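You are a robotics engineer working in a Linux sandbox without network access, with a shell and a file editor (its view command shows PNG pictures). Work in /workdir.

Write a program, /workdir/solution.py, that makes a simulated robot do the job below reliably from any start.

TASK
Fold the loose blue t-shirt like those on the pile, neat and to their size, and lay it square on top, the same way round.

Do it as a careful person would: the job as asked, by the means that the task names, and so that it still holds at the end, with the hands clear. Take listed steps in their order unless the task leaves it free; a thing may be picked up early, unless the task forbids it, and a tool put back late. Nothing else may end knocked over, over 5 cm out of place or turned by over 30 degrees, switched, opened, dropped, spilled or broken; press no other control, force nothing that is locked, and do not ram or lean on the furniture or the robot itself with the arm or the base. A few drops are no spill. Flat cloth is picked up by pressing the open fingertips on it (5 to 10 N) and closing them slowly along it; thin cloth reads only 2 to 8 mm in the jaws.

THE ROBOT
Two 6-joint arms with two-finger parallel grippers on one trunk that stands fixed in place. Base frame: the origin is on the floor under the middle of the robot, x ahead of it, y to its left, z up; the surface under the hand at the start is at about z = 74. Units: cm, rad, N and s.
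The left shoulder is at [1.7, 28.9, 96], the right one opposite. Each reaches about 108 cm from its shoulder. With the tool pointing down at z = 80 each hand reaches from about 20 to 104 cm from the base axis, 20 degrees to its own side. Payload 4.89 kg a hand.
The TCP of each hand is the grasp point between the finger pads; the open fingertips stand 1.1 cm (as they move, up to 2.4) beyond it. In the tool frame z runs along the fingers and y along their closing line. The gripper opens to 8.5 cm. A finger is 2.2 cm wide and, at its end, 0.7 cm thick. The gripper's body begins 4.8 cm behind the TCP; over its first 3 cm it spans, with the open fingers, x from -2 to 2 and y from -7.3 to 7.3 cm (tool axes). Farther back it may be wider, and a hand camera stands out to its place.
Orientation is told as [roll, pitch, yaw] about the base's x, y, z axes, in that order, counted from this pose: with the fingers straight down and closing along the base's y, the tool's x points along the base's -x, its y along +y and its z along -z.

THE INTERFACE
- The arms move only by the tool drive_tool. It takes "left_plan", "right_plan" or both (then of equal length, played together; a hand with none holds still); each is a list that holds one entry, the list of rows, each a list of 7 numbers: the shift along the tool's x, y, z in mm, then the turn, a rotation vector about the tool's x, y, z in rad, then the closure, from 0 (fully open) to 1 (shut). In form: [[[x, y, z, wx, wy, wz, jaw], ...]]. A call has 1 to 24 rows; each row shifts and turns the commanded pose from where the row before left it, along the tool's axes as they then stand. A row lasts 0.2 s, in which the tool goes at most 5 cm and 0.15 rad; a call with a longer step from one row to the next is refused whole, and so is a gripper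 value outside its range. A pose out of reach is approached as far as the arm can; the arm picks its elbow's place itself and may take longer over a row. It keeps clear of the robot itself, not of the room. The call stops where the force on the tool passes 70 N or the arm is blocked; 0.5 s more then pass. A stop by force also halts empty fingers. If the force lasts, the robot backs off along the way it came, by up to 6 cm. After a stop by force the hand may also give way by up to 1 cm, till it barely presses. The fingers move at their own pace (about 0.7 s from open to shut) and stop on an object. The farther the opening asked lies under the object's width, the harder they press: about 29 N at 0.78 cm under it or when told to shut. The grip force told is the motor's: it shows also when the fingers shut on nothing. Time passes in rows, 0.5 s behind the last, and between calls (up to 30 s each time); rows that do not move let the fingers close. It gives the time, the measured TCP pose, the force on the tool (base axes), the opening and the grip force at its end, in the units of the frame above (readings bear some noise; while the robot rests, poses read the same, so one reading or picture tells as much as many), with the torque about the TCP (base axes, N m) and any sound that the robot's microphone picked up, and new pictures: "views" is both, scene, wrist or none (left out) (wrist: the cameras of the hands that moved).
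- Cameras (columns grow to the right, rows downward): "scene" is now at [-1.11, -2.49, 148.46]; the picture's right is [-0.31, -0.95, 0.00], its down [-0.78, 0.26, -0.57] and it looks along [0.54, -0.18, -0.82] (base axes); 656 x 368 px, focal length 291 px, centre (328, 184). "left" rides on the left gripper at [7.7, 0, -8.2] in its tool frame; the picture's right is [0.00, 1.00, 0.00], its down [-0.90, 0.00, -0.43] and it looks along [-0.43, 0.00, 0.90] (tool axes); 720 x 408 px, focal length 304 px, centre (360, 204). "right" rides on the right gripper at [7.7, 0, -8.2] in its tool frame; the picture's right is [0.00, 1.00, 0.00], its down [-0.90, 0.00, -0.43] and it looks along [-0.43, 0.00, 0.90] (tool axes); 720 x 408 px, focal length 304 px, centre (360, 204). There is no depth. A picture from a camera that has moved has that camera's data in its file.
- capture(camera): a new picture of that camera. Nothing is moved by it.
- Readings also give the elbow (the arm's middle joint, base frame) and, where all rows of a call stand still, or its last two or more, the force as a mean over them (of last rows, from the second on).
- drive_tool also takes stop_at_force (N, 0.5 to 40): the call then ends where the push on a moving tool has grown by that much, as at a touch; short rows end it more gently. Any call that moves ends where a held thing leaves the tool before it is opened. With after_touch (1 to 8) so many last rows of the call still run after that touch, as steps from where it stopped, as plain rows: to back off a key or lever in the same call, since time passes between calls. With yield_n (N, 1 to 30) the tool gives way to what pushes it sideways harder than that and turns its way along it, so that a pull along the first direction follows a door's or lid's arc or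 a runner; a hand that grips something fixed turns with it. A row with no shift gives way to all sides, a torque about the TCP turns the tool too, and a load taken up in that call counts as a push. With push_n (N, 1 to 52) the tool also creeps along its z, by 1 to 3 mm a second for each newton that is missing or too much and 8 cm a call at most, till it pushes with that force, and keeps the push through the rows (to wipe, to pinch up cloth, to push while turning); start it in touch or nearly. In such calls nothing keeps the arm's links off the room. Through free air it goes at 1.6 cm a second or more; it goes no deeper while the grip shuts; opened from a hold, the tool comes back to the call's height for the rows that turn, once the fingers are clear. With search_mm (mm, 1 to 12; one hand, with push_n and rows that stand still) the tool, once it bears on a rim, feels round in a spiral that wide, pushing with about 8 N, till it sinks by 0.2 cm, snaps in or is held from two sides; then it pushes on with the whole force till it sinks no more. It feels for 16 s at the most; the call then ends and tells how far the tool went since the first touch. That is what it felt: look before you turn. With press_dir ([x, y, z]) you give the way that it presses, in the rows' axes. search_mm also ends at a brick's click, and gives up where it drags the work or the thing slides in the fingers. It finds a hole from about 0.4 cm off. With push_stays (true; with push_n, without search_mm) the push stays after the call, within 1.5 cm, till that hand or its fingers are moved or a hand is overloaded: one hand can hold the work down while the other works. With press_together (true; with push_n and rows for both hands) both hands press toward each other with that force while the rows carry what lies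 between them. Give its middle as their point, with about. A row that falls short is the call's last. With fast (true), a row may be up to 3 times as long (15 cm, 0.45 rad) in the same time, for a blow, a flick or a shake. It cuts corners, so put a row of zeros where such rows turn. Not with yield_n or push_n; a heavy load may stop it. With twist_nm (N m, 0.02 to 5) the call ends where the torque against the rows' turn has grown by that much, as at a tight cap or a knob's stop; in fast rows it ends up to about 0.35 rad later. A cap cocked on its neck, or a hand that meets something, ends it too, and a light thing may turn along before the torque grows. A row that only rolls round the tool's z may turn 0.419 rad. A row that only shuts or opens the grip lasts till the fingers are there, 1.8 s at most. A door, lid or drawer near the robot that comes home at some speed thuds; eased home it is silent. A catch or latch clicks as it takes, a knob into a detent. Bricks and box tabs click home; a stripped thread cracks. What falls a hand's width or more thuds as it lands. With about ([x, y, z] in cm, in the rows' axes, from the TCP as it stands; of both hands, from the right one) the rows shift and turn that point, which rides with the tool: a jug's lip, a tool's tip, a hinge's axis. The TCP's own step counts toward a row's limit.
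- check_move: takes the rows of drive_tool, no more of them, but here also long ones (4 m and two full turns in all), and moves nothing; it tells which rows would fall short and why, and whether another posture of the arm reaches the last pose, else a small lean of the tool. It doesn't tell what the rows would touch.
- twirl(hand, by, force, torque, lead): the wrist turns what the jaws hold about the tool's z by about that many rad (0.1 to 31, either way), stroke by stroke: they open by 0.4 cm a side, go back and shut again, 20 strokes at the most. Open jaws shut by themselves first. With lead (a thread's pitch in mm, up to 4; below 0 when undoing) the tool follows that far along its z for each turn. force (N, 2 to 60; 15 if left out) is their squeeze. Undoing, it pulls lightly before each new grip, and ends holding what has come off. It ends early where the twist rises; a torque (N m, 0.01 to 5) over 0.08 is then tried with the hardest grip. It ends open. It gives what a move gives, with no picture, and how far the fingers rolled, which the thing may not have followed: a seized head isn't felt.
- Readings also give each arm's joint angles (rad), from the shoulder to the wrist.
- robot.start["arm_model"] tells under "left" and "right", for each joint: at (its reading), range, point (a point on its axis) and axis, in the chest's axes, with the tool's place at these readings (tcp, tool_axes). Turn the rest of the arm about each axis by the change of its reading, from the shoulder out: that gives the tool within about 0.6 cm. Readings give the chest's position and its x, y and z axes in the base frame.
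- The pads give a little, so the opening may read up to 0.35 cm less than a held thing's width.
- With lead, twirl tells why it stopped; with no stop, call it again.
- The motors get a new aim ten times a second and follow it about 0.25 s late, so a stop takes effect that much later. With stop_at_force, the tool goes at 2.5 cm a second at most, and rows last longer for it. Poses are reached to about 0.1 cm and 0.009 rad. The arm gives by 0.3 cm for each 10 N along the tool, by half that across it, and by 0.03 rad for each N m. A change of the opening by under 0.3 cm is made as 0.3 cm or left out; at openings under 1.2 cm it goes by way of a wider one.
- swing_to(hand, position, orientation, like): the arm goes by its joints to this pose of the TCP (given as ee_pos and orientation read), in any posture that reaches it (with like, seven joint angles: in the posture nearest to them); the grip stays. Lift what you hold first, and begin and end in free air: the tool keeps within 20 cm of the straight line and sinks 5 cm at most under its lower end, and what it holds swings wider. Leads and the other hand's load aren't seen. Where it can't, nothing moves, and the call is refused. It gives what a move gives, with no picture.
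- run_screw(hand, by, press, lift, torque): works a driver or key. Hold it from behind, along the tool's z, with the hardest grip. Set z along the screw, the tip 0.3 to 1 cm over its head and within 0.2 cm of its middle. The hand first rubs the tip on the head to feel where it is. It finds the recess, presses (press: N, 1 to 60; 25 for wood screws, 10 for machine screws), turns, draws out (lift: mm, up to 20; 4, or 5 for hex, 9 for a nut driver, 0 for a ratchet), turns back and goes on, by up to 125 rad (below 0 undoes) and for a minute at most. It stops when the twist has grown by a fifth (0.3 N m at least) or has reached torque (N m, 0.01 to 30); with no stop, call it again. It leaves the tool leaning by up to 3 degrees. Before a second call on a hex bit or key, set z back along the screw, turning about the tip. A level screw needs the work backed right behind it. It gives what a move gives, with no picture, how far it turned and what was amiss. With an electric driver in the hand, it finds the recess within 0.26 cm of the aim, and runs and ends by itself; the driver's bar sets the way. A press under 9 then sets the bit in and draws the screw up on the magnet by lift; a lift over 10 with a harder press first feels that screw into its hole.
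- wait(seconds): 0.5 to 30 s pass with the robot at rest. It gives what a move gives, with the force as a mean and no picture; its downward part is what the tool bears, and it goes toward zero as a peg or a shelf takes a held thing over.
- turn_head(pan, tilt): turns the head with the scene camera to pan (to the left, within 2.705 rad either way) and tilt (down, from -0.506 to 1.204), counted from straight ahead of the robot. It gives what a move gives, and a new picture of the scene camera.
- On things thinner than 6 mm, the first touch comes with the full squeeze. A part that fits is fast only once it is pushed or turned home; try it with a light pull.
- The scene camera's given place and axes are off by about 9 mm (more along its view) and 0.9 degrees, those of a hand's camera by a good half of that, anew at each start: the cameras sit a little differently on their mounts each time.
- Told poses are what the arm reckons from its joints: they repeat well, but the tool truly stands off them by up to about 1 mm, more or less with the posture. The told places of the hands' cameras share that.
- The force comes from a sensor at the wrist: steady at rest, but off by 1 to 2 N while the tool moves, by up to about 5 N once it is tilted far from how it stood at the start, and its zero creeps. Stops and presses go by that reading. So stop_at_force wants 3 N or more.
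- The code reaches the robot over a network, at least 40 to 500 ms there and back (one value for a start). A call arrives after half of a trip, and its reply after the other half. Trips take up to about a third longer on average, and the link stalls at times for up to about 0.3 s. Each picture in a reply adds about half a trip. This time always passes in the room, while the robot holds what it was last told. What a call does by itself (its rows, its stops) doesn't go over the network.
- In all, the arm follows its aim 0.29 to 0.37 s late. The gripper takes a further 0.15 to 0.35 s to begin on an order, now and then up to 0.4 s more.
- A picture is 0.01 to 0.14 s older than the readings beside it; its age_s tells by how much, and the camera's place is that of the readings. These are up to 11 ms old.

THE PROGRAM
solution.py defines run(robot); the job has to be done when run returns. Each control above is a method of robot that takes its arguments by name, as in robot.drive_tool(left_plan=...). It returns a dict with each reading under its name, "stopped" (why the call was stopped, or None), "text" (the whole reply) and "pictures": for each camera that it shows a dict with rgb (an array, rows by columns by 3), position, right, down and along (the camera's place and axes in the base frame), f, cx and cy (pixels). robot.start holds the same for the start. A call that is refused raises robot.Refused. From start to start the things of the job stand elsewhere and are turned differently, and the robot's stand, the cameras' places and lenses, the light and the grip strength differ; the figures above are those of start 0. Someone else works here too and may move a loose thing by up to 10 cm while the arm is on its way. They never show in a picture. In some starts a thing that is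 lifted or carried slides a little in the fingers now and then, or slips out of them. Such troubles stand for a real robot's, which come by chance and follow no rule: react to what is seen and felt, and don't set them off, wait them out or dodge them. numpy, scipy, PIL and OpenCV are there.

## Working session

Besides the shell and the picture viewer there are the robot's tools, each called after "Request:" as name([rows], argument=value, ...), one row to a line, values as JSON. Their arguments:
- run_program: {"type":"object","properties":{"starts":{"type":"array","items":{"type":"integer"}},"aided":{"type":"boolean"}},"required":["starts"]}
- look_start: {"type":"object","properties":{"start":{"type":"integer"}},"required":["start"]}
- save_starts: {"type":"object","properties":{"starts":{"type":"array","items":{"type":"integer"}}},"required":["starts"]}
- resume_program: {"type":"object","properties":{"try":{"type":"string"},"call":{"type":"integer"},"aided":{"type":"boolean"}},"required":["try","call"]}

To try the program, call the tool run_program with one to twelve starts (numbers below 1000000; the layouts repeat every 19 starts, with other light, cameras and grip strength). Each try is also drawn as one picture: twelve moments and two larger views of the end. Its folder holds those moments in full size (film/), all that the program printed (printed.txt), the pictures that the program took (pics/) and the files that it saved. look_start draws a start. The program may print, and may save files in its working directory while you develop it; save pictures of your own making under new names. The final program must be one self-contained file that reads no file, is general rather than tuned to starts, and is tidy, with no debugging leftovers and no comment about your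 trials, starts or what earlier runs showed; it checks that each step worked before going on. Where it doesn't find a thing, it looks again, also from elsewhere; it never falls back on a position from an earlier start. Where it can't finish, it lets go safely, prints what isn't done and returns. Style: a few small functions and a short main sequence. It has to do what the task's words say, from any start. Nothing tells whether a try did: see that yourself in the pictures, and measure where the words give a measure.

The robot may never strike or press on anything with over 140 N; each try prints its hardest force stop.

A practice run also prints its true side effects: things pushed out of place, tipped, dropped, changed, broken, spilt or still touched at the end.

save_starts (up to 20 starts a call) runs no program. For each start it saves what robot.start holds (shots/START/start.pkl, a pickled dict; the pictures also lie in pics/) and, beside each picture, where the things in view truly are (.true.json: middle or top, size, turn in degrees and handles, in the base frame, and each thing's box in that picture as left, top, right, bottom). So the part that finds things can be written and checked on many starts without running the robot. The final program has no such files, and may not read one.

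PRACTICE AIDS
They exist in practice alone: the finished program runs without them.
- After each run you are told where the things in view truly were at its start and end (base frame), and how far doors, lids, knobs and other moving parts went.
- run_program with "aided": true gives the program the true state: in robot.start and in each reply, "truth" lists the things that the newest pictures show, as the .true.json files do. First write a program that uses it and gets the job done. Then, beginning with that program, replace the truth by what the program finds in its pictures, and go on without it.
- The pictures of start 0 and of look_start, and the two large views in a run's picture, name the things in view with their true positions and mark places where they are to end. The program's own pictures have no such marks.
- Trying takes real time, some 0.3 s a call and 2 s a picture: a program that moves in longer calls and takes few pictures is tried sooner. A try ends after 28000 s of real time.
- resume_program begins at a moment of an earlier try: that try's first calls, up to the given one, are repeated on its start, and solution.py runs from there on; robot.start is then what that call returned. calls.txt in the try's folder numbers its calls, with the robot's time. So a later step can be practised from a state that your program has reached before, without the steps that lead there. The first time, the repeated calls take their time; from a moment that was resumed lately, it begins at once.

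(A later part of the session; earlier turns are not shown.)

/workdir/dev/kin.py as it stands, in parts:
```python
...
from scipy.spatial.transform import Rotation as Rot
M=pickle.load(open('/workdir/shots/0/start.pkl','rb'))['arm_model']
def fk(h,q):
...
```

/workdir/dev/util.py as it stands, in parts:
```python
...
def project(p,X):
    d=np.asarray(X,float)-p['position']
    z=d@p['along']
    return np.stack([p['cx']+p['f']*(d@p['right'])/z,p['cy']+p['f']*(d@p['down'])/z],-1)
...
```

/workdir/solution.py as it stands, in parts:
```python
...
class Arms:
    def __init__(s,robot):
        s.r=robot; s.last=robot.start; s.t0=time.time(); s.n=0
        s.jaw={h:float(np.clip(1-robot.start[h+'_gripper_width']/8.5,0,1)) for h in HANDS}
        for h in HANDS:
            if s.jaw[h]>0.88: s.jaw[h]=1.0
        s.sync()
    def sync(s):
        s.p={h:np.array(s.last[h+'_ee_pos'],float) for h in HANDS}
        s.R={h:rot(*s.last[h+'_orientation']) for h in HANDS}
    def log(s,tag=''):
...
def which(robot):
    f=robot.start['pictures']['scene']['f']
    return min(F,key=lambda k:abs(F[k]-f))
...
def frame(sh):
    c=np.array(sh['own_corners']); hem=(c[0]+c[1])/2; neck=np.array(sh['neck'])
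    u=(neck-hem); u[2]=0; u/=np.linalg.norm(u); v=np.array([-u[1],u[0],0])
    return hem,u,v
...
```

```bash
cd /workdir/dev && cat > main.py <<'EOF'
"""Fold the loose t-shirt like those on the pile and lay it square on top of them.

Each fold is made alike: both hands pinch the crease, lift it until the flap hangs,
and lay the cloth down over the flap, so that the print stays on top. The two sides
are folded on the table; the fold in half ends on the pile.

Lengths are in cm. "Along" runs from hem to collar, "across" to the left of that.
"""
from dataclasses import dataclass, replace

import cv2
import numpy as np
from scipy.optimize import least_squares
from scipy.spatial.transform import Rotation

HANDS = ("left", "right")
SIDE = {"left": 1, "right": -1}
UP = np.array([0.0, 0.0, 1.0])
TABLE = 74.0
FINGERTIP = 2.4       # from the TCP to the end of the fingers
JAW_SPAN = 8.5
CAMERA_PITCH = 0.44   # tool pitch at which a hand's camera looks straight down
EMPTY = 0.13          # fingers closer together than this hold nothing
TOLERANCE = 2.5

# Half the outline of a flat t-shirt, hem first, about its middle; it is stretched to fit.
HALF_SHIRT = np.array([(-25, 18.25), (4.5, 18.25), (3, 22.2), (12.8, 28.1),
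                       (20.5, 15.5), (25, 5.75), (23.7, 3)])
SQUARE = np.array([(-1, 1), (1, 1), (1, -1), (-1, -1)])
SURVEYS = [{"left": (48, 5), "right": (45, -42)}, {"left": (62, 8), "right": (62, -38)},
           {"left": (36, 15), "right": (38, -58)}]

CREASE_INSET = {"left": 1.5, "right": 1.0}
GRIP_INSET = 2.2
HALF_OPENING = 4.6
LAY_LEAN = {"left": (0.5, 0.2), "right": (0.35, -0.1)}
LAY_END = 1.3
LIFT = [(4, 12), (9, 20), (14, 24), (20, 29)]


class Trouble(Exception):
    """A step that could not be done."""


def heading(yaw):
    return np.array([np.cos(yaw), np.sin(yaw), 0.0])


# ---------------------------------------------------------------- seeing

@dataclass(frozen=True)
class Shape:
    """The outline of a cloth, with its place in the base frame."""
    corners: np.ndarray            # (along, across), about the middle
    middle: np.ndarray             # its height is that of the outline
    yaw: float = 0.0
    open_sides: tuple = ()         # sides of a shirt that are not folded under
    match: float = 0.0             # share of the edges seen nearby that lie on the outline

    @property
    def axes(self):
        return np.array([heading(self.yaw), heading(self.yaw + np.pi / 2)])

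    @property
    def size(self):
        return np.ptp(self.corners, axis=0)

    @property
    def outline(self):
        return self.middle + self.corners @ self.axes

    def at(self, along, across):
        return self.middle + np.array([along, across]) @ self.axes

    def distance(self, points):
        """How far each point lies from the outline."""
        offsets = ((points - self.middle) @ self.axes.T)[:, None] - self.corners
        edges = np.roll(self.corners, -1, axis=0) - self.corners
        share = np.clip((offsets * edges).sum(2) / (edges ** 2).sum(1), 0, 1)
        return np.linalg.norm(offsets - share[..., None] * edges, axis=2).min(1)

    def shift_from(self, other):
        """How far a corner has gone, at most, if this shape lay at the other's place before."""
        before = replace(other, corners=self.corners)
        return np.linalg.norm((self.outline - before.outline)[:, :2], axis=1).max()


def shirt_shape(open_sides=(1, -1), edge=0.0):
    """A shirt whose other sides are folded under, `edge` from its middle line."""
    (hem, _), seam, neck = HALF_SHIRT[0], HALF_SHIRT[4], HALF_SHIRT[5]
    shoulder = np.interp(edge, (neck[1], seam[1]), (neck[0], seam[0]))
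    folded = np.vstack([(hem, edge), (shoulder, edge), HALF_SHIRT[5:]])
    left, right = (HALF_SHIRT if side in open_sides else folded for side in (1, -1))
    height = TABLE + 0.9 - 0.35 * len(open_sides)
    return Shape(np.vstack([left, right[::-1] * (1, -1)]), height * UP, open_sides=open_sides)


def cloth_and_table(picture):
    """Masks of blue cloth and of wood; the grey of gripper and walls gives the neutral tint."""
    rgb = cv2.GaussianBlur(picture["rgb"], (0, 0), 1).astype(np.float32)
    tint = (rgb[..., 2] - rgb[..., 0]) / (rgb[..., 2] + rgb[..., 0] + 10)
    tint -= np.median(tint[np.abs(tint + 0.04) < 0.13])
    return (tint > 0.15).astype(np.uint8), (tint < -0.13).astype(np.uint8)


def sample(picture, image, points):
    """The values of an image at a grid of points in the base frame; 0 out of view."""
    rays = points - picture["position"]
    depth = np.maximum(rays @ picture["along"], 1e-3)
    columns = picture["cx"] - 0.5 + picture["f"] * (rays @ picture["right"]) / depth
    rows = picture["cy"] - 0.5 + picture["f"] * (rays @ picture["down"]) / depth
    return cv2.remap(np.float32(image), np.float32(columns), np.float32(rows), cv2.INTER_LINEAR)


def edge_points(picture, height):
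    """Points at that height where the picture shows cloth against the table."""
    cloth, table = cloth_and_table(picture)
    rim = cloth > cv2.erode(cloth, np.ones((3, 3)))
    rows, columns = np.nonzero(rim & (cv2.dilate(table, np.ones((7, 7))) > 0))
    rays = (np.outer(columns + 0.5 - picture["cx"], picture["right"])
            + np.outer(rows + 0.5 - picture["cy"], picture["down"])) / picture["f"] + picture["along"]
    rays = rays[-rays[:, 2] > 0.45 * np.linalg.norm(rays, axis=1)][::3]
    return picture["position"] + rays * (height - picture["position"][2]) / rays[:, 2:]


def fit(shape, pictures, stretch=1.0):
    """Shift, turn and stretch a shape onto the edges of cloth near it."""
    points = np.vstack([edge_points(picture, shape.middle[2]) for picture in pictures])
    stiffness = np.array([0.3, 0.3, 6, 30, 30])

    def changed(x):
        return replace(shape, middle=shape.middle + (x[0], x[1], 0), yaw=shape.yaw + x[2],
                       corners=shape.corners * (1 + stretch * x[3:]))

    x = np.zeros(5)
    for reach in (4.0, 2.0, 1.2):
        near = points[changed(x).distance(points) < reach]
        if len(near) < 30:
            return replace(shape, match=0.0)
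        x = least_squares(lambda x: np.r_[changed(x).distance(near), stiffness * x], x,
                          loss="soft_l1", f_scale=0.4, x_scale=1 / stiffness).x
    misses = changed(x).distance(points)
    return replace(changed(x), match=np.mean(misses[misses < 5] < 1.0))


def search(shapes, pictures, yaws, apart_from=None):
    """Which of the shapes best covers cloth and spares table, and roughly where."""
    cells = np.stack(np.meshgrid(np.arange(10.0, 110), np.arange(-95.0, 45), shapes[0].middle[2],
                                 indexing="ij"), axis=-1)[:, :, 0]
    votes = sum(sample(picture, np.subtract(*cloth_and_table(picture), dtype=int), cells)
                for picture in pictures).clip(-1, 1)

    def stencil(outline, size):
        polygon = np.int32(np.round(outline[:, 1::-1] * 16))
        return cv2.fillPoly(np.zeros(size, np.float32), [polygon], 1, shift=4)

    if apart_from:
        taken = stencil(apart_from.outline - cells[0, 0], votes.shape)
        votes[cv2.dilate(taken, np.ones((5, 5))) > 0] = 0
    best = None
    for shape in shapes:
        for yaw in yaws:
            inside = stencil(replace(shape, middle=np.array([40, 40, 0]), yaw=yaw).outline, (81, 81))
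            weights = 1.3 * inside - 0.3 * cv2.dilate(inside, np.ones((5, 5)))
            scores = cv2.filter2D(votes, -1, weights, borderType=cv2.BORDER_CONSTANT)
            if best is None or scores.max() > best[0]:
                x, y, _ = cells[np.unravel_index(scores.argmax(), scores.shape)]
                middle = np.array([x, y, shape.middle[2]])
                best = scores.max(), replace(shape, middle=middle, yaw=yaw), inside.sum()
    score, shape, area = best
    return shape if score > 0.3 * area else None


def locate(shapes, pictures, yaws, apart_from=None, stretch=1.0):
    """The shape that the pictures show, fitted to its edges; None if they show none of them."""
    shape = search(shapes, pictures, yaws, apart_from)
    shape = shape and fit(shape, pictures, stretch)
    return shape if shape and shape.match > 0.5 else None


def around(yaw, span=0.8):
    return yaw + np.arange(-span, span + 0.01, 0.08)


def read_print(pile, pictures):
    """Height and direction of a folded shirt, from two views of its print.

    The views agree at the true height, and the print lies toward the end without the collar.
    """
    steps = np.arange(-8, 8.1, 0.2)
    offsets = np.stack(np.meshgrid(steps, steps, 0), axis=-1)[:, :, 0]
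    disc = np.linalg.norm(offsets, axis=2) < 8

    def views(height):
        points = offsets + (*pile.middle[:2], height)
        return np.array([sample(p, p["rgb"][..., 0], points)[disc] for p in pictures])

    height = max(TABLE + np.arange(1, 12, 0.1), key=lambda z: np.corrcoef(views(z))[0, 1])
    red = views(height).mean(0)
    to_collar = -np.maximum(red - 1.25 * np.median(red), 0) @ offsets[disc]
    quarter = max(range(4), key=lambda k: to_collar @ heading(pile.yaw + k * np.pi / 2))
    yaw = (pile.yaw + quarter * np.pi / 2 + np.pi) % (2 * np.pi) - np.pi
    size = pile.size[::-1] if quarter % 2 else pile.size
    return Shape(SQUARE * size / 2, np.array([*pile.middle[:2], height]), yaw)


# ---------------------------------------------------------------- moving

class Arms:
    """Both arms. A waypoint maps hands to poses; a pose is (TCP position, tool axes)."""

    def __init__(self, robot):
        self.robot = robot
        self.reply = start = robot.start
        self.opening = {hand: start[hand + "_gripper_width"] for hand in HANDS}
        self.shoulder = {hand: np.add(start["chest position"], start["arm_model"][hand]["point"][0])
                         for hand in HANDS}

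    @staticmethod
    def tool_axes(roll, pitch, yaw):
        return Rotation.from_euler("xyz", (roll, pitch, yaw)).as_matrix() * (-1, 1, -1)

    def now(self, hand):
        return np.array(self.reply[hand + "_ee_pos"]), self.tool_axes(*self.reply[hand + "_orientation"])

    def width(self, hand):
        return self.reply[hand + "_gripper_width"]

    def pose(self, hand, tip, yaw, lean=np.zeros(3)):
        """Fingers down at tip, the wrist leaning by `lean` and toward its shoulder as reach demands."""
        inward = (self.shoulder[hand] - tip) * (1, 1, 0)
        inward /= np.linalg.norm(inward)
        for extra in np.arange(0, 1.15, 0.01):
            total = lean + extra * inward
            axes = Rotation.from_rotvec(np.cross(UP, total)).as_matrix() @ self.tool_axes(0, 0, yaw)
            x, y, z = tip - 26.6 * axes[:, 2] - self.shoulder[hand]
            out = np.sqrt(max(x * x + y * y - 13.4 ** 2, 0))
            if np.hypot(out - 10 * np.cos(total @ inward), z - 10 * np.sin(total @ inward)) < 80:
                break
        return tip - FINGERTIP * axes[:, 2], axes

    def shifted(self, offset, hands=HANDS):
        return {hand: (self.now(hand)[0] + offset, self.now(hand)[1]) for hand in hands}

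    def rows(self, hand, start, goal, count):
        """Equal rows that take a hand from one pose to another."""
        turn = Rotation.from_matrix(start[1].T @ goal[1]).as_rotvec() / count
        shift = 10 * (goal[0] - start[0]) / count
        return [[*map(float, shift @ start[1] @ Rotation.from_rotvec(k * turn).as_matrix()),
                 *map(float, turn), self.closure(self.opening[hand])] for k in range(count)]

    @staticmethod
    def closure(opening):
        return float(np.clip(1 - opening / JAW_SPAN, 0, 1))

    def drive(self, plans, **options):
        self.reply = self.robot.drive_tool(**{hand + "_plan": [rows] for hand, rows in plans.items()},
                                           **options)

    def move(self, *waypoints, step=4.5, look=False):
        """Go through the waypoints, `step` cm a row; gives the hands' pictures if told to look."""
        at = {hand: self.now(hand) for hand in waypoints[0]}
        plans = {hand: [] for hand in at}
        for goal in waypoints:
            shift = max(np.linalg.norm(goal[hand][0] - at[hand][0]) for hand in at)
            turn = max(Rotation.from_matrix(at[hand][1].T @ goal[hand][1]).magnitude() for hand in at)
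            count = int(max(shift / step, turn / 0.14)) + 1
            for hand in at:
                plans[hand] += self.rows(hand, at[hand], goal[hand], count)
            at = goal
        length = len(next(iter(plans.values())))
        for first in range(0, length, 24):
            views = "wrist" if look and first + 24 >= length else "none"
            self.drive({hand: rows[first:first + 24] for hand, rows in plans.items()}, views=views)
            if self.reply["stopped"]:
                raise Trouble("a move was stopped: " + self.reply["stopped"])
        if any(np.linalg.norm(self.now(hand)[0] - at[hand][0]) > 2 for hand in at):
            raise Trouble("a hand could not reach its place")
        return list(self.reply["pictures"].values()) if look else None

    def set_jaws(self, hands, openings, **options):
        """Stand still while the fingers go through these openings, one a row."""
        self.drive({hand: [[0.0] * 6 + [self.closure(x)] for x in openings] for hand in hands}, **options)
        self.opening.update({hand: openings[-1] for hand in hands})

    def let_go(self, hands=HANDS, away=np.zeros(3)):
        """Open a little and draw the fingers off the pinched ridge."""
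        self.set_jaws(hands, [2.5, 2.5])
        self.move(self.shifted(2 * away + 3 * UP, hands), self.shifted(2 * away + 9 * UP, hands), step=3)


def level(point, height):
    return np.array([point[0], point[1], height])


# ---------------------------------------------------------------- the steps

def survey(arms):
    """Find the loose shirt and, roughly, the pile; looks from other places if need be."""
    arms.opening = dict.fromkeys(HANDS, 0.0)
    pictures = []
    for spots in SURVEYS:
        pictures += arms.move({hand: arms.pose(hand, level(spots[hand], TABLE + 34), 0) for hand in HANDS},
                              look=True)
        shirt = locate([shirt_shape()], pictures, around(0, np.pi))
        if shirt:
            square = Shape(SQUARE * 0.22 * shirt.size[0], (TABLE + 3) * UP)
            pile = search([square], pictures, around(0), apart_from=shirt)
            if pile:
                return shirt, pile
    raise Trouble("the flat shirt and the pile were not both found")


def view_from_above(arms, shape):
    """Two pictures of a folded shirt from the right hand, side by side."""
    axes = arms.tool_axes(0, CAMERA_PITCH, 0)
    return [arms.move({"right": (shape.middle + (9, y, 23), axes)}, look=True)[0] for y in (-7, 7)]


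def measure_pile(arms, pile, shirt):
    """Place, size, height and direction of the pile's top shirt."""
    for _ in range(3):
        pictures = view_from_above(arms, pile)
        seen = locate([pile], pictures, around(pile.yaw), apart_from=shirt)
        if seen and np.linalg.norm(seen.middle - pile.middle) < 5:
            seen = fit(read_print(seen, pictures), pictures)
            if seen.match > 0.6:
                return seen
        pile = seen or survey(arms)[1]
    raise Trouble("the pile could not be measured")


def look_at_shirt(arms, shirt, pile):
    """Where the shirt lies now and which of its sides are still open."""
    stages = [shirt_shape(sides, pile.size[1] / 2) for sides in ((1, -1), (1,), (-1,), ())]
    for height in (20, 28, 34):
        spots = {"left": shirt.at(16, 0), "right": shirt.at(-20, 0)}
        pictures = arms.move({hand: arms.pose(hand, level(spots[hand], TABLE + height), shirt.yaw)
                              for hand in HANDS}, look=True)
        seen = locate(stages, pictures, around(shirt.yaw), apart_from=pile)
        if seen and np.linalg.norm(seen.middle - shirt.middle) < 6:
            return seen
        shirt = seen or shirt
    raise Trouble("the shirt does not lie as it should")


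def pinch(arms, shirt, spots, yaws, opening, thickness):
    """Pinch up a ridge of at least that thickness with each hand; False if the shirt has moved."""
    def above(height, hands):
        return {hand: arms.pose(hand, level(spots[hand], TABLE + height), yaws[hand]) for hand in hands}

    arms.opening = dict.fromkeys(HANDS, opening)
    pictures = arms.move(above(7, HANDS), above(0.7, HANDS), look=True)
    seen = fit(shirt, pictures, stretch=0)
    if seen.match < 0.4 or seen.shift_from(shirt) > 2:
        arms.move(above(7, HANDS))
        return False
    hands = HANDS
    for force in (7, 8.5, 10):
        closing = np.linspace(opening, 1.4, int(opening / 0.9) + 1)[1:]
        arms.set_jaws(hands, [opening] * 3 + [*closing, 0.0], push_n=force)
        hands = [hand for hand in HANDS if arms.width(hand) < thickness]
        if not hands or force == 10:
            break
        arms.let_go(hands)
        arms.opening.update(dict.fromkeys(hands, opening))
        arms.move(above(4, hands), above(0.7, hands))
    check_hold(arms)
    return True


def check_hold(arms):
    for hand in HANDS:
        if arms.width(hand) < EMPTY:
            raise Trouble(f"the {hand} hand holds no cloth")


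def fold_side(arms, shirt, pile):
    """Fold an open side under, at the pile's width; gives where the shirt should lie then."""
    if len(shirt.open_sides) == 2:   # the first fold also draws the shirt in front of the robot
        side = 1 if shirt.middle[1] < 2 else -1
        drag = np.clip(abs(shirt.middle[1] - 2) + 2, 6, 16)
        up, down = [(0, 3), (-5, 13), (-12, 21)], [(-8, 16), (5, 3), (drag, 1)]
    else:
        side, drag = shirt.open_sides[0], 1
        up, down = [(0, 3), (-3, 10), (-9, 17), (-17.5, 19.7)], [(-16, 17), (-1, 3), (drag, 1)]
    along, outward = shirt.axes[0], side * shirt.axes[1]
    ends = {"left": 0.36 * shirt.size[0], "right": -0.44 * shirt.size[0]}
    spots = {hand: shirt.at(ends[hand], side * (pile.size[1] / 2 - CREASE_INSET[hand])) for hand in HANDS}
    if not pinch(arms, shirt, spots, dict.fromkeys(HANDS, shirt.yaw), opening=3.6, thickness=0.28):
        return shirt

    def crease_at(out, height):
        lean = {"left": np.zeros(3), "right": 0.015 * max(height - 3, 0) * heading(-2.2)}
        return {hand: arms.pose(hand, level(spots[hand] + out * outward + 0.3 * SIDE[hand] * along,
                                            TABLE + height), shirt.yaw, lean[hand]) for hand in HANDS}

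    for path, step in ((up, 2.5), (down, 2.0)):
        arms.move(*(crease_at(*point) for point in path), step=step)
        check_hold(arms)
    arms.let_go(away=outward)
    return replace(shirt, middle=shirt.middle + (drag - 1) * outward)


def hold_crosswise(arms, middle, yaw, span, lean=0.0):
    """The waypoint at which the hands hold a crease that runs across the shirt."""
    axes = np.array([heading(yaw), heading(yaw + np.pi / 2)])
    return {hand: arms.pose(hand, middle + SIDE[hand] * span * axes[1], yaw - SIDE[hand] * np.pi / 2,
                            lean * np.array(LAY_LEAN[hand]) @ axes) for hand in HANDS}


def lift_by_middle(arms, strip):
    """Lift the shirt by its middle, so that it hangs folded in half; gives the hands' half distance."""
    middle, span = strip.at(-0.7, 0), strip.size[1] / 2 - GRIP_INSET
    spots = {hand: middle + SIDE[hand] * span * strip.axes[1] for hand in HANDS}
    yaws = {hand: strip.yaw - SIDE[hand] * np.pi / 2 for hand in HANDS}
    arms.move(hold_crosswise(arms, level(middle, TABLE + 14), strip.yaw, span + 10))
    if not pinch(arms, strip, spots, yaws, opening=HALF_OPENING, thickness=0.55):
        return None
    span += 0.2
    arms.move(*(hold_crosswise(arms, level(middle + ahead * strip.axes[0], TABLE + height), strip.yaw, span)
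                for ahead, height in LIFT), step=2)
    check_hold(arms)
    return span


def lay_on_pile(arms, pile, yaw, span):
    """Carry the hanging shirt beyond the pile and draw it down onto it, hem half first."""
    hang = 25.4
    for _ in range(3):
        start = np.mean([tcp + FINGERTIP * axes[:, 2] for tcp, axes in map(arms.now, HANDS)], axis=0)
        goal = pile.at(pile.size[0] / 2 + 1.5, 0) + hang * UP
        times = np.linspace(0, 1, int(np.linalg.norm(goal - start) / 3.3) + 4)[1:]
        path = [hold_crosswise(arms, level(start + (goal - start) * t, goal[2]), yaw + (pile.yaw - yaw) * t, span)
                for t in times * times * (3 - 2 * times)]
        pictures = arms.move(*path, *path[-1:] * 3, step=4.9, look=True)
        check_hold(arms)
        yaw = pile.yaw
        seen = locate([pile], pictures, around(pile.yaw), stretch=0)
        if not seen or seen.shift_from(pile) < 2:
            break
        pile = seen
    end = 0.9 - pile.size[0] / 2
    path = [(end + 21.6, 21, 0), (end + 11.6, 12, 0.6), (end + 3, LAY_END + 2.7, 1), (end, LAY_END, 1)]
    arms.move(*(hold_crosswise(arms, pile.at(along, 0) + height * UP, pile.yaw, span, lean)
                for along, height, lean in path), step=2)
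    arms.let_go(away=-pile.axes[0])
    return pile


def check_result(arms, pile):
    """Take the hands away and compare the folded shirt's edges with the pile's."""
    arms.opening = dict.fromkeys(HANDS, 0.0)
    arms.move(hold_crosswise(arms, pile.at(pile.size[0] / 2, 0) + 22 * UP, pile.yaw, 14))
    arms.move({"left": arms.pose("left", level(SURVEYS[0]["left"], TABLE + 30), 0)})
    top = replace(pile, middle=pile.middle + 2 * UP)
    seen = fit(top, view_from_above(arms, top))
    off = np.abs((seen.outline - top.outline) @ pile.axes.T).max()
    if seen.match < 0.5 or off > TOLERANCE:
        raise Trouble(f"the shirt does not lie square on the pile ({off:.1f} cm off)")
    print(f"Done: the shirt lies folded on the pile, its edges within {off:.1f} cm of the pile's.")


def release_safely(arms):
    """Lower whatever is held, let go of it and raise the hands."""
    if any(EMPTY < arms.width(hand) < 1.5 for hand in HANDS):
        drop = min(arms.now(hand)[0][2] for hand in HANDS) - (TABLE + 12)
        arms.move(arms.shifted(-max(drop, 0) * UP), step=2)
    arms.let_go()


def fold_and_stack(arms):
    shirt, pile = survey(arms)
    pile = measure_pile(arms, pile, shirt)
    for _ in range(7):
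        shirt = look_at_shirt(arms, shirt, pile)
        if shirt.open_sides:
            shirt = fold_side(arms, shirt, pile)
        elif span := lift_by_middle(arms, shirt):
            return check_result(arms, lay_on_pile(arms, pile, shirt.yaw, span))
    raise Trouble("the shirt could not be folded")


def run(robot):
    arms = Arms(robot)
    try:
        fold_and_stack(arms)
    except (Trouble, robot.Refused) as trouble:
        print(f"Not done: {trouble}.")
        try:
            release_safely(arms)
        except (Trouble, robot.Refused) as trouble:
            print(f"The hands are not clear: {trouble}.")
EOF
cat > harness.py <<'EOF'


# ======== development harness
import time as _time, pickle as _pickle
np.set_printoptions(precision=2, suppress=True, linewidth=220)
_LOG = open('log.txt', 'w')
def log(*a): print(*a, file=_LOG, flush=True)
_SH = []
def _desc(s): return 'None' if s is None else 'mid%s yaw%.1f size%s open%s match%.2f' % (s.middle, np.degrees(s.yaw), s.size, s.open_sides, s.match)
class _Robot:
    def __init__(s, r): s.r = r; s.start = r.start; s.Refused = r.Refused; s.n = 0; s.t0 = _time.time()
    def __getattr__(s, k):
        def call(**kw):
            l = getattr(s.r, k)(**kw); s.n += 1
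            if k == 'check_move': log(s.n, k, l['text'][:300]); return l
            log(s.n, 't=%.1f/%.0f' % (l['t'], _time.time() - s.t0), 'push' if 'push_n' in kw else '', ' | '.join('%s p%s o%s F%s w%.2f' % (h[0], np.array(l[h + '_ee_pos']).round(1), np.array(l[h + '_orientation']), np.array(l[h + '_contact_force']).round(), l[h + '_gripper_width']) for h in HANDS))
            for line in l['text'].split('\n'):
                if not line.startswith(('t:', 'left_', 'right_', 'chest', 'head', 'left joints', 'right joints')): log('    >', line[:200])
            if l.get('pictures'):
                for t in l.get('truth') or []:
                    if t['name'] == 'blue t-shirt':
                        c = np.array(t['own_corners']); hem = (c[0] + c[1]) / 2; n = np.array(t['neck']); u = n - hem
                        log('    TRUE shirt mid', (hem + u * 25 / 48.4)[:2], 'yaw %.1f' % np.degrees(np.arctan2(u[1], u[0])), 'top', t['top_z'])
                        _SH.append((s.n, t))
                    if t['name'].startswith('folded') and t['centre'][2] > 76: log('    TRUE pile', t['centre'], t['yaw'] + 90); _SH.append((s.n, t))
                _pickle.dump(_SH, open('truth.pkl', 'wb'))
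            return l
        return call
def _spy(name):
    f = globals()[name]
    def g(*a, **k):
        r = f(*a, **k); log('   ', name, _desc(r) if r is None or isinstance(r, Shape) else r)
        if isinstance(r, Shape): _SH.append((name, dict(r.__dict__))); _pickle.dump(_SH, open('truth.pkl', 'wb'))
        return r
    globals()[name] = g
for _n in ('fit', 'search', 'measure_pile', 'look_at_shirt', 'lay_on_pile'): _spy(_n)
_run = run
def run(robot):
    variant(robot)
    _run(_Robot(robot))
EOF
cat > var.py <<'EOF'
def variant(robot): pass
EOF
cat > build.sh <<'EOF'
cd /workdir/dev && cat main.py harness.py var.py > ../solution.py
EOF
python - <<'EOF'
import sys,pickle,json,time; sys.path.insert(0,'/workdir/dev')
from main import *
np.set_printoptions(precision=2,suppress=True,linewidth=200)
for s in list(range(100,120)):
    st=pickle.load(open(f'/workdir/shots/{s}/start.pkl','rb'))
    t=json.load(open(f'/workdir/shots/{s}/pics/000_scene.true.json'))['things']
    sh=[x for x in t if x['name']=='blue t-shirt'][0]; pl=[x for x in t if x['name'].startswith('fold')][0]
    c=np.array(sh['own_corners']); hem=(c[0]+c[1])/2; u=np.array(sh['neck'])-hem; mid=hem+u*25/48.4
    P=[st['pictures'][h] for h in HANDS]; t0=time.time()
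    r=locate([shirt_shape()],P,around(0,np.pi))
    if r is None: print(s,None); continue
    p=search([Shape(SQUARE*0.22*r.size[0],77*UP)],P,around(0),apart_from=r)
    print(s,(r.middle-mid)[:2],'%.1f'%np.degrees(r.yaw-np.arctan2(u[1],u[0])),r.size,'%.2f'%r.match,None if p is None else (p.middle-pl['centre'])[:2],'%.2fs'%(time.time()-t0))
print(type(P[0]['position']))
EOF
```

```text
100 [0.63 0.48] -0.9 [48.01 55.95] 1.00 [0.5 0.5] 0.22s
101 [ 0.92 -0.14] -0.6 [49.4  56.96] 0.91 [-0.1 -0.8] 0.30s
102 [1.19 0.2 ] 0.0 [47.71 55.83] 0.99 [0.8 0. ] 0.29s
103 [ 0.65 -0.05] -0.6 [48.79 56.44] 1.00 [-0.6 -0.7] 0.26s
104 [0.08 0.01] -0.5 [49.19 56.53] 0.99 [ 0.2 -0.1] 0.22s
105 [0.5  0.39] 0.5 [49.36 56.09] 1.00 [0.8 0.5] 0.24s
106 [0.57 0.18] -0.4 [48.87 56.72] 1.00 [-0.4 -1.2] 0.21s
107 [0.54 0.26] -0.4 [47.43 55.88] 1.00 None 0.30s
108 [0.5  0.06] -0.6 [47.99 55.84] 0.90 [0.  0.9] 0.27s
109 [ 0.71 -0.49] -0.7 [50.07 55.85] 0.89 [-0.3 -0.4] 0.32s
110 [0.55 0.44] -0.3 [50.63 56.28] 1.00 [0.3 0.5] 0.28s
111 [0.5  0.37] 0.1 [49.05 56.47] 1.00 None 0.29s
112 [0.29 0.21] -0.2 [48.55 55.32] 1.00 [0.7 1.2] 0.27s
113 [ 0.74 -0.1 ] -0.4 [48.24 55.53] 1.00 [0.7 0.4] 0.30s
114 [0.87 0.42] 0.2 [49.18 55.71] 0.94 [1.  0.5] 0.27s
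115 [0.55 0.16] 0.3 [48.92 55.58] 1.00 None 0.24s
116 [0.47 0.25] -0.1 [49.21 55.51] 1.00 None 0.28s
117 [ 0.38 -0.19] 0.1 [46.82 56.42] 0.92 [ 0.3 -0.6] 0.28s
118 [0.78 0.63] -0.2 [48.63 56.24] 1.00 [0.7 0.3] 0.29s
119 [0.84 0.41] -0.1 [48.22 56.15] 1.00 [0.5 0.5] 0.27s
<class 'numpy.ndarray'>
```

```bash
cd /workdir/dev && sh build.sh
```

```text
(no output)
```

Request:
run_program(starts=[190,191,192,202,205,206], aided=true)

```text
start 190: the program ran to its end; ended at 112 s after 30 calls; force stops 0; side effects: none; picture: runs/009_start190/film.png
truly, at the start (base frame, cm): blue t-shirt middle [59.1, -13.7, 74.2], its own corners (two of the hem, then the upper outer ends) [[30.8, 0.8, 74.2], [35.9, -35.3, 74.3], [75.5, -39.1, 74.3], [67.8, 15.3, 74.3]], the middle of its top edge [81.3, -10.6, 74.2], 100% lying open; puncture caddy middle [49.0, 38.5, 75.5], turned -90.0 degrees; folded blue t-shirt middle [46.0, -52.5, 77.1], turned -66.0 degrees; folded blue t-shirt middle [46.8, -51.6, 75.0], turned -69.0 degrees
truly, at the end (base frame, cm): blue t-shirt middle [45.9, -53.1, 79.7], its own corners (two of the hem, then the upper outer ends) [[51.9, -42.7, 78.3], [56.3, -57.6, 78.7], [48.1, -46.2, 81.3], [51.1, -51.2, 79.3]], the middle of its top edge [57.2, -49.2, 78.3], 27% lying open; folded blue t-shirt middle [46.0, -52.5, 77.1], turned -66.0 degrees; folded blue t-shirt middle [46.8, -51.6, 75.0], turned -69.0 degrees
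Done: the shirt lies folded on the pile, its edges within 0.8 cm of the pile's.

start 191: the program ran to its end; ended at 110 s after 39 calls; force stops 0; side effects: none; picture: runs/009_start191/film.png
truly, at the start (base frame, cm): blue t-shirt middle [56.3, -4.0, 74.2], its own corners (two of the hem, then the upper outer ends) [[27.1, 8.5, 74.2], [34.6, -27.2, 74.3], [74.4, -28.2, 74.3], [63.0, 25.5, 74.3]], the middle of its top edge [78.2, 0.6, 74.2], 100% lying open; folded blue t-shirt middle [41.1, -47.0, 77.1], turned -100.0 degrees; folded blue t-shirt middle [42.0, -47.5, 75.0], turned -103.0 degrees; puncture caddy middle [44.0, 48.5, 75.5], turned -90.0 degrees
truly, at the end (base frame, cm): blue t-shirt middle [55.0, 2.9, 74.8], its own corners (two of the hem, then the upper outer ends) [[29.4, 0.3, 74.1], [30.3, -6.1, 74.2], [65.0, 8.5, 74.5], [66.6, 0.0, 74.1]], the middle of its top edge [76.6, 7.1, 74.2], 50% lying open; puncture caddy middle [44.0, 48.5, 75.5], turned -90.0 degrees
Not done: the shirt could not be folded.

start 192: the program ran to its end; ended at 104 s after 32 calls; force stops 0; side effects: none; picture: runs/009_start192/film.png
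truly, at the start (base frame, cm): blue t-shirt middle [60.3, 2.7, 74.2], its own corners (two of the hem, then the upper outer ends) [[30.6, 14.0, 74.2], [39.6, -21.4, 74.3], [79.3, -20.7, 74.3], [65.8, 32.4, 74.3]], the middle of its top edge [82.0, 8.3, 74.2], 100% lying open; puncture caddy middle [44.0, 48.5, 75.5], turned -90.0 degrees; folded blue t-shirt middle [42.1, -43.6, 77.1], turned -72.0 degrees; folded blue t-shirt middle [43.0, -42.3, 75.0], turned -75.0 degrees; caddy leaflet middle [78.9, 60.0, 87.3], turned -90.0 degrees
truly, at the end (base frame, cm): blue t-shirt middle [41.3, -43.0, 79.6], its own corners (two of the hem, then the upper outer ends) [[47.6, -34.8, 79.5], [50.8, -42.9, 79.2], [44.9, -38.9, 79.6], [48.0, -46.2, 80.6]], the middle of its top edge [52.9, -39.4, 78.3], 28% lying open; folded blue t-shirt middle [42.0, -43.6, 77.1], turned -72.0 degrees; folded blue t-shirt middle [43.0, -42.3, 75.0], turned -75.0 degrees
Done: the shirt lies folded on the pile, its edges within 1.5 cm of the pile's.

start 202: the program ran to its end; ended at 102 s after 31 calls; force stops 0; side effects: none; picture: runs/009_start202/film.png
truly, at the start (base frame, cm): blue t-shirt middle [64.0, -8.1, 74.2], its own corners (two of the hem, then the upper outer ends) [[37.8, 9.8, 74.2], [38.3, -26.7, 74.3], [77.1, -35.3, 74.3], [76.3, 19.5, 74.3]], the middle of its top edge [86.4, -7.8, 74.2], 100% lying open; folded blue t-shirt middle [48.3, -60.2, 77.1], turned -76.0 degrees; folded blue t-shirt middle [49.4, -58.9, 75.0], turned -78.0 degrees; puncture caddy middle [49.0, 38.5, 75.5], turned -90.0 degrees
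truly, at the end (base frame, cm): blue t-shirt middle [47.5, -60.4, 79.4], its own corners (two of the hem, then the upper outer ends) [[56.8, -53.2, 78.7], [60.6, -69.5, 77.4], [53.0, -57.8, 80.6], [52.9, -61.1, 78.6]], the middle of its top edge [58.8, -56.4, 78.3], 29% lying open; folded blue t-shirt middle [48.3, -60.2, 77.1], turned -76.0 degrees; folded blue t-shirt middle [49.3, -58.9, 75.0], turned -78.0 degrees
Done: the shirt lies folded on the pile, its edges within 1.7 cm of the pile's.

start 205: the program ran to its end; ended at 89 s after 34 calls; force stops 0; side effects: none; picture: runs/009_start205/film.png
truly, at the start (base frame, cm): blue t-shirt middle [60.3, 0.5, 74.2], its own corners (two of the hem, then the upper outer ends) [[29.2, 6.8, 74.2], [43.8, -26.6, 74.3], [82.9, -19.7, 74.3], [61.0, 30.7, 74.3]], the middle of its top edge [80.9, 9.4, 74.2], 100% lying open; puncture caddy middle [44.0, 48.5, 75.5], turned -90.0 degrees; folded blue t-shirt middle [38.7, -48.5, 77.1], turned -88.0 degrees; folded blue t-shirt middle [39.6, -48.0, 75.0], turned -91.0 degrees
truly, at the end (base frame, cm): blue t-shirt middle [58.5, 5.1, 74.8], its own corners (two of the hem, then the upper outer ends) [[33.2, -2.5, 74.2], [35.9, -8.0, 74.1], [67.6, 15.0, 74.5], [69.8, 5.4, 74.1]], the middle of its top edge [78.6, 14.1, 74.2], 50% lying open; folded blue t-shirt middle [38.7, -48.5, 77.1], turned -88.0 degrees; folded blue t-shirt middle [39.6, -48.0, 75.0], turned -91.0 degrees
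Not done: the shirt could not be folded.

start 206: the program ran to its end; ended at 99 s after 33 calls; force stops 0; side effects: none; picture: runs/009_start206/film.png
truly, at the start (base frame, cm): blue t-shirt middle [58.0, 1.3, 74.2], its own corners (two of the hem, then the upper outer ends) [[27.0, 7.8, 74.2], [41.3, -25.7, 74.3], [80.5, -19.0, 74.2], [58.9, 31.5, 74.3]], the middle of its top edge [78.6, 10.0, 74.2], 100% lying open; folded blue t-shirt middle [40.0, -46.2, 77.1], turned -87.0 degrees; folded blue t-shirt middle [41.0, -45.6, 75.0], turned -90.0 degrees
truly, at the end (base frame, cm): blue t-shirt middle [38.7, -46.9, 78.7], its own corners (two of the hem, then the upper outer ends) [[48.6, -43.6, 79.1], [50.0, -55.9, 78.7], [44.0, -42.1, 79.6], [44.4, -47.5, 78.8]], the middle of its top edge [50.3, -46.4, 78.3], 26% lying open; folded blue t-shirt middle [44.7, -46.2, 77.1], turned -89.0 degrees; folded blue t-shirt middle [44.9, -45.7, 75.0], turned -92.0 degrees
Not done: the shirt does not lie square on the pile (4.3 cm off).
```

```bash
cd /workdir/runs && cut -c1-215 009_start206/log.txt; echo; grep -v '^    search' 009_start205/log.txt | tail -32 | cut -c1-200
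```

```text
1 t=2.5/3  l p[ 48.1   5.  110.4] o[0. 0. 0.] F[ 0.  0. -0.] w0.00 | r p[ 45.  -42.  110.4] o[-0.  0.  0.] F[0. 0. 0.] w0.00
    TRUE shirt mid [57.11  0.84] yaw 23.1 top 74.8
    TRUE pile [40.0, -46.2, 77.1] 3.0
    search mid[57.   1.  74.2] yaw21.7 size[50.  56.2] open(1, -1) match0.00
    fit mid[57.    1.43 74.2 ] yaw23.2 size[49.28 54.76] open(1, -1) match0.78
    search mid[ 40. -45.  77.] yaw-0.0 size[21.68 21.68] open() match0.00
2 t=4.5/5  l p[ 48.1   5.  110.4] o[0. 0. 0.] F[ 0.  0. -0.] w0.00 | r p[ 49.  -52.1  99.9] o[0.01 0.44 0.  ] F[-1.  0.  0.] w0.00
    TRUE shirt mid [57.11  0.84] yaw 23.1 top 74.8
    TRUE pile [40.0, -46.2, 77.1] 3.0
3 t=6.3/7  l p[ 48.1   5.  110.4] o[0. 0. 0.] F[ 0.  0. -0.] w0.00 | r p[ 48.9 -37.9 100. ] o[-0.01  0.43 -0.  ] F[-1. -0.  0.] w0.00
    TRUE shirt mid [57.11  0.84] yaw 23.1 top 74.8
    TRUE pile [40.0, -46.2, 77.1] 3.0
    search mid[ 40. -46.  77.] yaw-9.2 size[21.68 21.68] open() match0.00
    fit mid[ 39.97 -46.3   77.  ] yaw0.6 size[21.75 19.53] open() match0.96
    fit mid[ 39.84 -46.39  76.2 ] yaw1.0 size[22.27 19.89] open() match0.96
    measure_pile mid[ 39.84 -46.39  76.2 ] yaw1.0 size[22.27 19.89] open() match0.96
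4 t=8.9/10  l p[71.8  7.7 96.4] o[-0.01 -0.    0.41] F[-0.  0.  0.] w0.00 | r p[38.5 -6.4 96.4] o[-0.    0.    0.41] F[ 0. -0.  1.] w0.00
    TRUE shirt mid [57.11  0.84] yaw 23.1 top 74.8
    TRUE pile [40.0, -46.2, 77.1] 3.0
    search mid[57.   1.  74.2] yaw23.2 size[50.  56.2] open(1, -1) match0.00
    fit mid[57.17  1.11 74.2 ] yaw23.6 size[49.42 54.04] open(1, -1) match0.99
    look_at_shirt mid[57.17  1.11 74.2 ] yaw23.6 size[49.42 54.04] open(1, -1) match0.99
5 t=11.2/14  l p[70.  16.  77.1] o[0.   0.   0.41] F[0. 0. 0.] w3.60 | r p[33.7  0.7 77.2] o[-0.    0.    0.41] F[-0.  0.  1.] w3.60
    TRUE shirt mid [57.11  0.84] yaw 23.1 top 74.8
    fit mid[56.86  0.92 74.2 ] yaw23.2 size[49.42 54.04] open(1, -1) match0.93
6 t=19.5/94 push l p[70.1 16.  76.6] o[-0.   -0.    0.41] F[-1. -0.  8.] w0.59 | r p[33.7  0.7 76.6] o[ 0.01 -0.01  0.41] F[-0.  1.  7.] w0.36
7 t=22.6/135  l p[75.1  5.  96.9] o[0.   0.   0.41] F[-0.  0. -1.] w0.33 | r p[ 37.9 -11.   97.1] o[ 0.14 -0.23  0.4 ] F[ 2.  1. -1.] w0.36
8 t=26.6/197  l p[68.  21.7 77.6] o[0.01 0.   0.41] F[-0. -0.  1.] w0.33 | r p[31.1  6.  77.4] o[ 0.01 -0.    0.41] F[1. 0. 1.] w0.36
9 t=28.3/212  l p[68.  21.7 77.6] o[0.01 0.   0.41] F[1. 0. 0.] w2.51 | r p[31.1  6.  77.4] o[ 0.01 -0.    0.41] F[-0.  0.  0.] w2.44
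10 t=30.1/217  l p[67.2 23.6 86.6] o[0.01 0.   0.41] F[ 1.  0. -0.] w2.51 | r p[30.3  7.8 86.4] o[ 0.01 -0.    0.41] F[-0.  1. -0.] w2.44
11 t=31.7/219  l p[69.8 12.1 96.4] o[0.   0.   0.41] F[ 0.  0. -0.] w2.51 | r p[36.8 -2.2 96.5] o[-0.    0.    0.41] F[-0.  0.  0.] w2.44
    TRUE shirt mid [55.87  4.24] yaw 32.9 top 76.3
    search mid[54.    8.   74.55] yaw23.6 size[50.   38.05] open(-1,) match0.00
    fit mid[54.41  7.57 74.55] yaw24.6 size[48.87 35.58] open(-1,) match0.97
    look_at_shirt mid[54.41  7.57 74.55] yaw24.6 size[48.87 35.58] open(-1,) match0.97
12 t=34.0/223  l p[74.   7.2 77.1] o[0.   0.   0.43] F[0. 0. 0.] w3.63 | r p[38.6 -9.5 77.1] o[-0.    0.    0.43] F[-0.  0.  0.] w3.63
    TRUE shirt mid [55.87  4.24] yaw 32.9 top 76.3
    TRUE pile [40.0, -46.2, 77.1] 3.0
    fit mid[53.7   7.67 74.55] yaw24.6 size[48.87 35.58] open(-1,) match1.00
13 t=41.8/273 push l p[74.   7.2 76.6] o[ 0.   -0.    0.43] F[-2.  2.  8.] w0.59 | r p[38.6 -9.5 76.7] o[0.01 0.   0.43] F[-1.  2.  5.] w0.63
14 t=45.4/299  l p[66.8 23.3 95.6] o[-0.    0.    0.44] F[-0. -0. -0.] w0.33 | r p[30.7  5.9 95.7] o[ 0.12 -0.21  0.41] F[ 2.  0. -1.] w0.36
15 t=49.1/327  l p[74.6  6.4 77.5] o[-0.    0.    0.43] F[-0.  0.  0.] w0.33 | r p[ 38.8 -10.5  77.4] o[ 0.   -0.    0.43] F[-0.  1.  1.] w0.36
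16 t=50.8/338  l p[74.6  6.4 77.5] o[-0.    0.    0.43] F[ 0.  1. -0.] w2.51 | r p[ 38.8 -10.5  77.4] o[ 0.   -0.    0.43] F[-0.  1.  0.] w2.57
17 t=52.5/345  l p[75.4  4.6 86.5] o[-0.    0.    0.43] F[ 0.  0. -0.] w2.51 | r p[ 39.6 -12.3  86.5] o[ 0.   -0.    0.43] F[-0.  0. -0.] w2.57
18 t=54.2/347  l p[69.  14.2 96.5] o[-0.    0.    0.43] F[ 0.  0. -0.] w2.51 | r p[36.2 -0.7 96.3] o[ 0.   -0.    0.43] F[-0.  0. -0.] w2.57
    TRUE shirt mid [55.1   5.63] yaw 24.6 top 76.5
    search mid[55.   6.  74.9] yaw24.6 size[50.   19.89] open() match0.00
    fit mid[54.71  6.1  74.9 ] yaw25.6 size[48.39 17.91] open() match0.99
    look_at_shirt mid[54.71  6.1  74.9 ] yaw25.6 size[48.39 17.91] open() match0.99
19 t=57.7/349  l p[46.8 20.9 90.3] o[ 0.01  0.01 -1.12] F[1. 0. 0.] w2.51 | r p[61.3 -9.3 90.4] o[0.01 0.   2.02] F[-1.  0.  0.] w2.57
20 t=59.4/353  l p[51.1 11.9 77.2] o[-0.01  0.   -1.12] F[1. 1. 0.] w4.65 | r p[57.  -0.3 77.1] o[-0.    0.    2.02] F[-0.  0.  0.] w4.65
    TRUE shirt mid [55.1   5.58] yaw 24.5 top 76.5
    fit mid[54.61  6.35 74.9 ] yaw22.6 size[48.39 17.91] open() match0.65
21 t=63.7/392 push l p[51.2 11.8 76.8] o[-0.01 -0.   -1.12] F[ 0. -1.  7.] w0.63 | r p[57.1 -0.2 76.8] o[-0.    0.    2.01] F[-1. -0.  9.] w0.73
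22 t=68.4/431  l p[ 69.   20.6 105.2] o[ 0.    0.   -1.12] F[ 0.  0. -1.] w0.63 | r p[ 74.9   8.  105. ] o[-0.06 -0.01  2.02] F[ 0.  1. -0.] w0.69
23 t=74.0/466  l p[ 51.8 -38.6 103.8] o[ 0.15 -0.27 -1.58] F[-1. -1. -1.] w0.59 | r p[ 52.6 -53.1 103.8] o[ 0.   -0.    1.59] F[ 0.  2. -0.] w0.69
24 t=74.9/470  l p[ 51.8 -38.6 103.8] o[ 0.15 -0.27 -1.58] F[-1. -1. -1.] w0.59 | r p[ 52.6 -53.1 103.8] o[ 0.   -0.    1.59] F[ 0.  2. -0.] w0.69
    TRUE shirt mid [ 53.36 -47.26] yaw 35.2 top 103.6
    TRUE pile [40.0, -46.2, 77.1] 3.0
    search mid[ 41.  -46.   76.2] yaw-3.6 size[22.27 19.89] open() match0.96
    fit mid[ 40.32 -46.34  76.2 ] yaw2.1 size[22.27 19.89] open() match0.75
25 t=79.7/553  l p[ 30.5 -39.3  79.6] o[-0.51 -0.2  -1.5 ] F[-0. -0.  4.] w0.59 | r p[ 30.6 -53.7  79.6] o[ 0.35 -0.1   1.57] F[-2.  1.  2.] w0.59
26 t=81.2/566  l p[ 30.6 -39.2  79.7] o[-0.5  -0.19 -1.5 ] F[0. 1. 2.] w2.48 | r p[ 30.6 -53.7  79.8] o[ 0.35 -0.09  1.57] F[-1.  0.  1.] w2.48
27 t=82.9/573  l p[ 28.6 -39.1  88.6] o[-0.5  -0.19 -1.5 ] F[1. 1. 0.] w2.48 | r p[ 28.6 -53.7  88.7] o[ 0.35 -0.1   1.57] F[-0.  0. -0.] w2.51
    lay_on_pile mid[ 39.84 -46.39  76.2 ] yaw1.0 size[22.27 19.89] open() match0.96
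28 t=85.8/576  l p[ 50.6 -32.2 100.4] o[ 0.02 -0.04 -1.55] F[ 0.  0. -0.] w0.00 | r p[ 51.2 -60.2 100.6] o[-0.   -0.    1.59] F[-0.  0. -0.] w0.00
29 t=89.8/578  l p[ 48.1   5.  106.6] o[0.01 0.01 0.  ] F[ 0.  0. -0.] w0.00 | r p[ 51.2 -60.2 100.6] o[-0.   -0.    1.59] F[-0.  0. -1.] w0.00
30 t=93.8/582  l p[ 48.1   5.  106.6] o[0.01 0.01 0.  ] F[0. 0. 0.] w0.00 | r p[ 48.9 -53.4 101.2] o[-0.01  0.45  0.  ] F[-1.  0.  0.] w0.00
    TRUE shirt mid [ 49.82 -48.02] yaw 73.4 top 81.0
    TRUE pile [44.7, -46.2, 77.1] 1.0
31 t=95.3/583  l p[ 48.1   5.  106.6] o[0.01 0.01 0.  ] F[ 0.  0. -0.] w0.00 | r p[ 48.8 -39.4 101.2] o[0.   0.44 0.  ] F[-1. -0.  0.] w0.00
    TRUE shirt mid [ 49.82 -48.02] yaw 73.4 top 81.0
    TRUE pile [44.7, -46.2, 77.1] 1.0
    fit mid[ 42.79 -47.01  78.2 ] yaw-1.6 size[24.05 20.67] open() match0.88
32 t=97.0/584  l p[ 48.1   5.  106.6] o[0.01 0.01 0.  ] F[0. 0. 0.] w2.48 | r p[ 48.9 -39.4 101.2] o[0.01 0.44 0.  ] F[-1. -0.  1.] w2.48
33 t=98.7/585  l p[ 48.1   5.  115.6] o[0. 0. 0.] F[-0.  1. -0.] w2.48 | r p[ 48.8 -39.4 110.2] o[0.01 0.44 0.  ] F[-1.  0.  0.] w2.48

    TRUE shirt mid [57.94  3.4 ] yaw 34.1 top 76.2
    fit mid[56.59  6.32 74.55] yaw23.7 size[48.91 36.02] open(-1,) match0.96
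    look_at_shirt mid[56.59  6.32 74.55] yaw23.7 size[48.91 36.02] open(-1,) match0.96
21 t=55.3/239  l p[76.1  5.6 77.2] o[-0.01  0.    0.41] F[0. 1. 0.] w3.67 | r p[ 40.5 -10.5  77.1] o[ 0.   -0.    0.41] F[1. 0. 0.] w3.60
    TRUE shirt mid [57.94  3.4 ] yaw 34.1 top 76.2
    TRUE pile [38.7, -48.5, 77.1] 2.0
    fit mid[57.02  5.7  74.55] yaw20.8 size[48.91 36.02] open(-1,) match0.94
22 t=57.3/244  l p[76.1  5.7 83.4] o[ 0.   -0.    0.41] F[0. 0. 0.] w3.67 | r p[ 40.4 -10.5  83.4] o[0.   0.   0.42] F[ 1.  0. -0.] w3.64
23 t=59.6/247  l p[71.4 12.8 96.3] o[0.   0.   0.41] F[0. 0. 0.] w3.67 | r p[38.3 -1.7 96.4] o[0.   0.   0.42] F[0. 0. 0.] w3.60
    TRUE shirt mid [57.94  3.4 ] yaw 34.1 top 76.2
    fit mid[56.62  6.32 74.55] yaw23.8 size[48.89 36.04] open(-1,) match0.95
    look_at_shirt mid[56.62  6.32 74.55] yaw23.8 size[48.89 36.04] open(-1,) match0.95
24 t=62.6/254  l p[76.1  5.6 77.2] o[0.   0.   0.41] F[ 0.  0. -0.] w3.67 | r p[ 40.5 -10.6  77.1] o[-0.01  0.    0.42] F[1. 0. 0.] w3.60
    TRUE shirt mid [57.94  3.4 ] yaw 34.1 top 76.2
    TRUE pile [38.7, -48.5, 77.1] 2.0
    fit mid[57.02  5.61 74.55] yaw20.7 size[48.89 36.04] open(-1,) match0.94
25 t=64.0/258  l p[76.2  5.7 83.4] o[-0.   -0.01  0.42] F[-0.  0. -0.] w3.67 | r p[ 40.6 -10.6  83.4] o[0.   0.   0.42] F[1. 0. 0.] w3.60
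26 t=65.5/260  l p[71.2 12.9 96.3] o[-0.    0.    0.41] F[0. 0. 0.] w3.67 | r p[38.4 -1.7 96.4] o[-0.    0.    0.41] F[ 1. -0. -0.] w3.60
    TRUE shirt mid [57.94  3.4 ] yaw 34.1 top 76.2
    fit mid[56.55  6.33 74.55] yaw23.9 size[48.81 35.96] open(-1,) match0.95
    look_at_shirt mid[56.55  6.33 74.55] yaw23.9 size[48.81 35.96] open(-1,) match0.95
27 t=67.6/263  l p[76.   5.7 77.1] o[0.01 0.   0.42] F[0. 0. 0.] w3.67 | r p[ 40.5 -10.6  77.1] o[0.   0.   0.42] F[0. 0. 0.] w3.60
    TRUE shirt mid [57.94  3.4 ] yaw 34.1 top 76.2
    TRUE pile [38.7, -48.5, 77.1] 2.0
    fit mid[56.73  5.86 74.55] yaw21.8 size[48.81 35.96] open(-1,) match0.93
28 t=75.6/315 push l p[76.1  5.7 76.7] o[0.   0.   0.42] F[-2.  1.  6.] w0.44 | r p[ 40.6 -10.6  76.6] o[ 0.01 -0.01  0.42] F[2. 1. 7.] w0.54
29 t=79.2/352  l p[69.1 21.9 95.7] o[0.   0.   0.42] F[-0.  0. -0.] w0.41 | r p[32.9  4.9 95.7] o[ 0.13 -0.21  0.4 ] F[-0.  1. -0.] w0.37
30 t=83.0/410  l p[76.8  5.  77.4] o[ 0.   -0.01  0.42] F[-1.  1.  0.] w0.41 | r p[ 40.8 -11.6  77.5] o[-0.   -0.    0.42] F[1. 1. 1.] w0.37
31 t=84.5/422  l p[76.8  5.  77.5] o[ 0.   -0.01  0.42] F[-0.  0.  0.] w2.52 | r p[ 40.8 -11.6  77.5] o[-0.   -0.    0.42] F[1. 1. 0.] w2.55
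32 t=86.2/427  l p[77.6  3.2 86.4] o[ 0.   -0.01  0.42] F[ 0.  0. -0.] w2.52 | r p[ 41.6 -13.5  86.5] o[-0.   -0.    0.42] F[1. 0. 0.] w2.55
33 t=87.2/428  l p[77.6  3.2 86.5] o[ 0.   -0.01  0.42] F[0. 0. 0.] w2.52 | r p[ 41.6 -13.5  86.5] o[-0.   -0.    0.42] F[0. 0. 0.] w2.55
34 t=88.9/429  l p[77.7  3.2 95.4] o[ 0.   -0.01  0.42] F[ 0.  0. -0.] w2.52 | r p[ 41.5 -13.5  95.5] o[-0.   -0.    0.42] F[ 0. -0.  0.] w2.55
```

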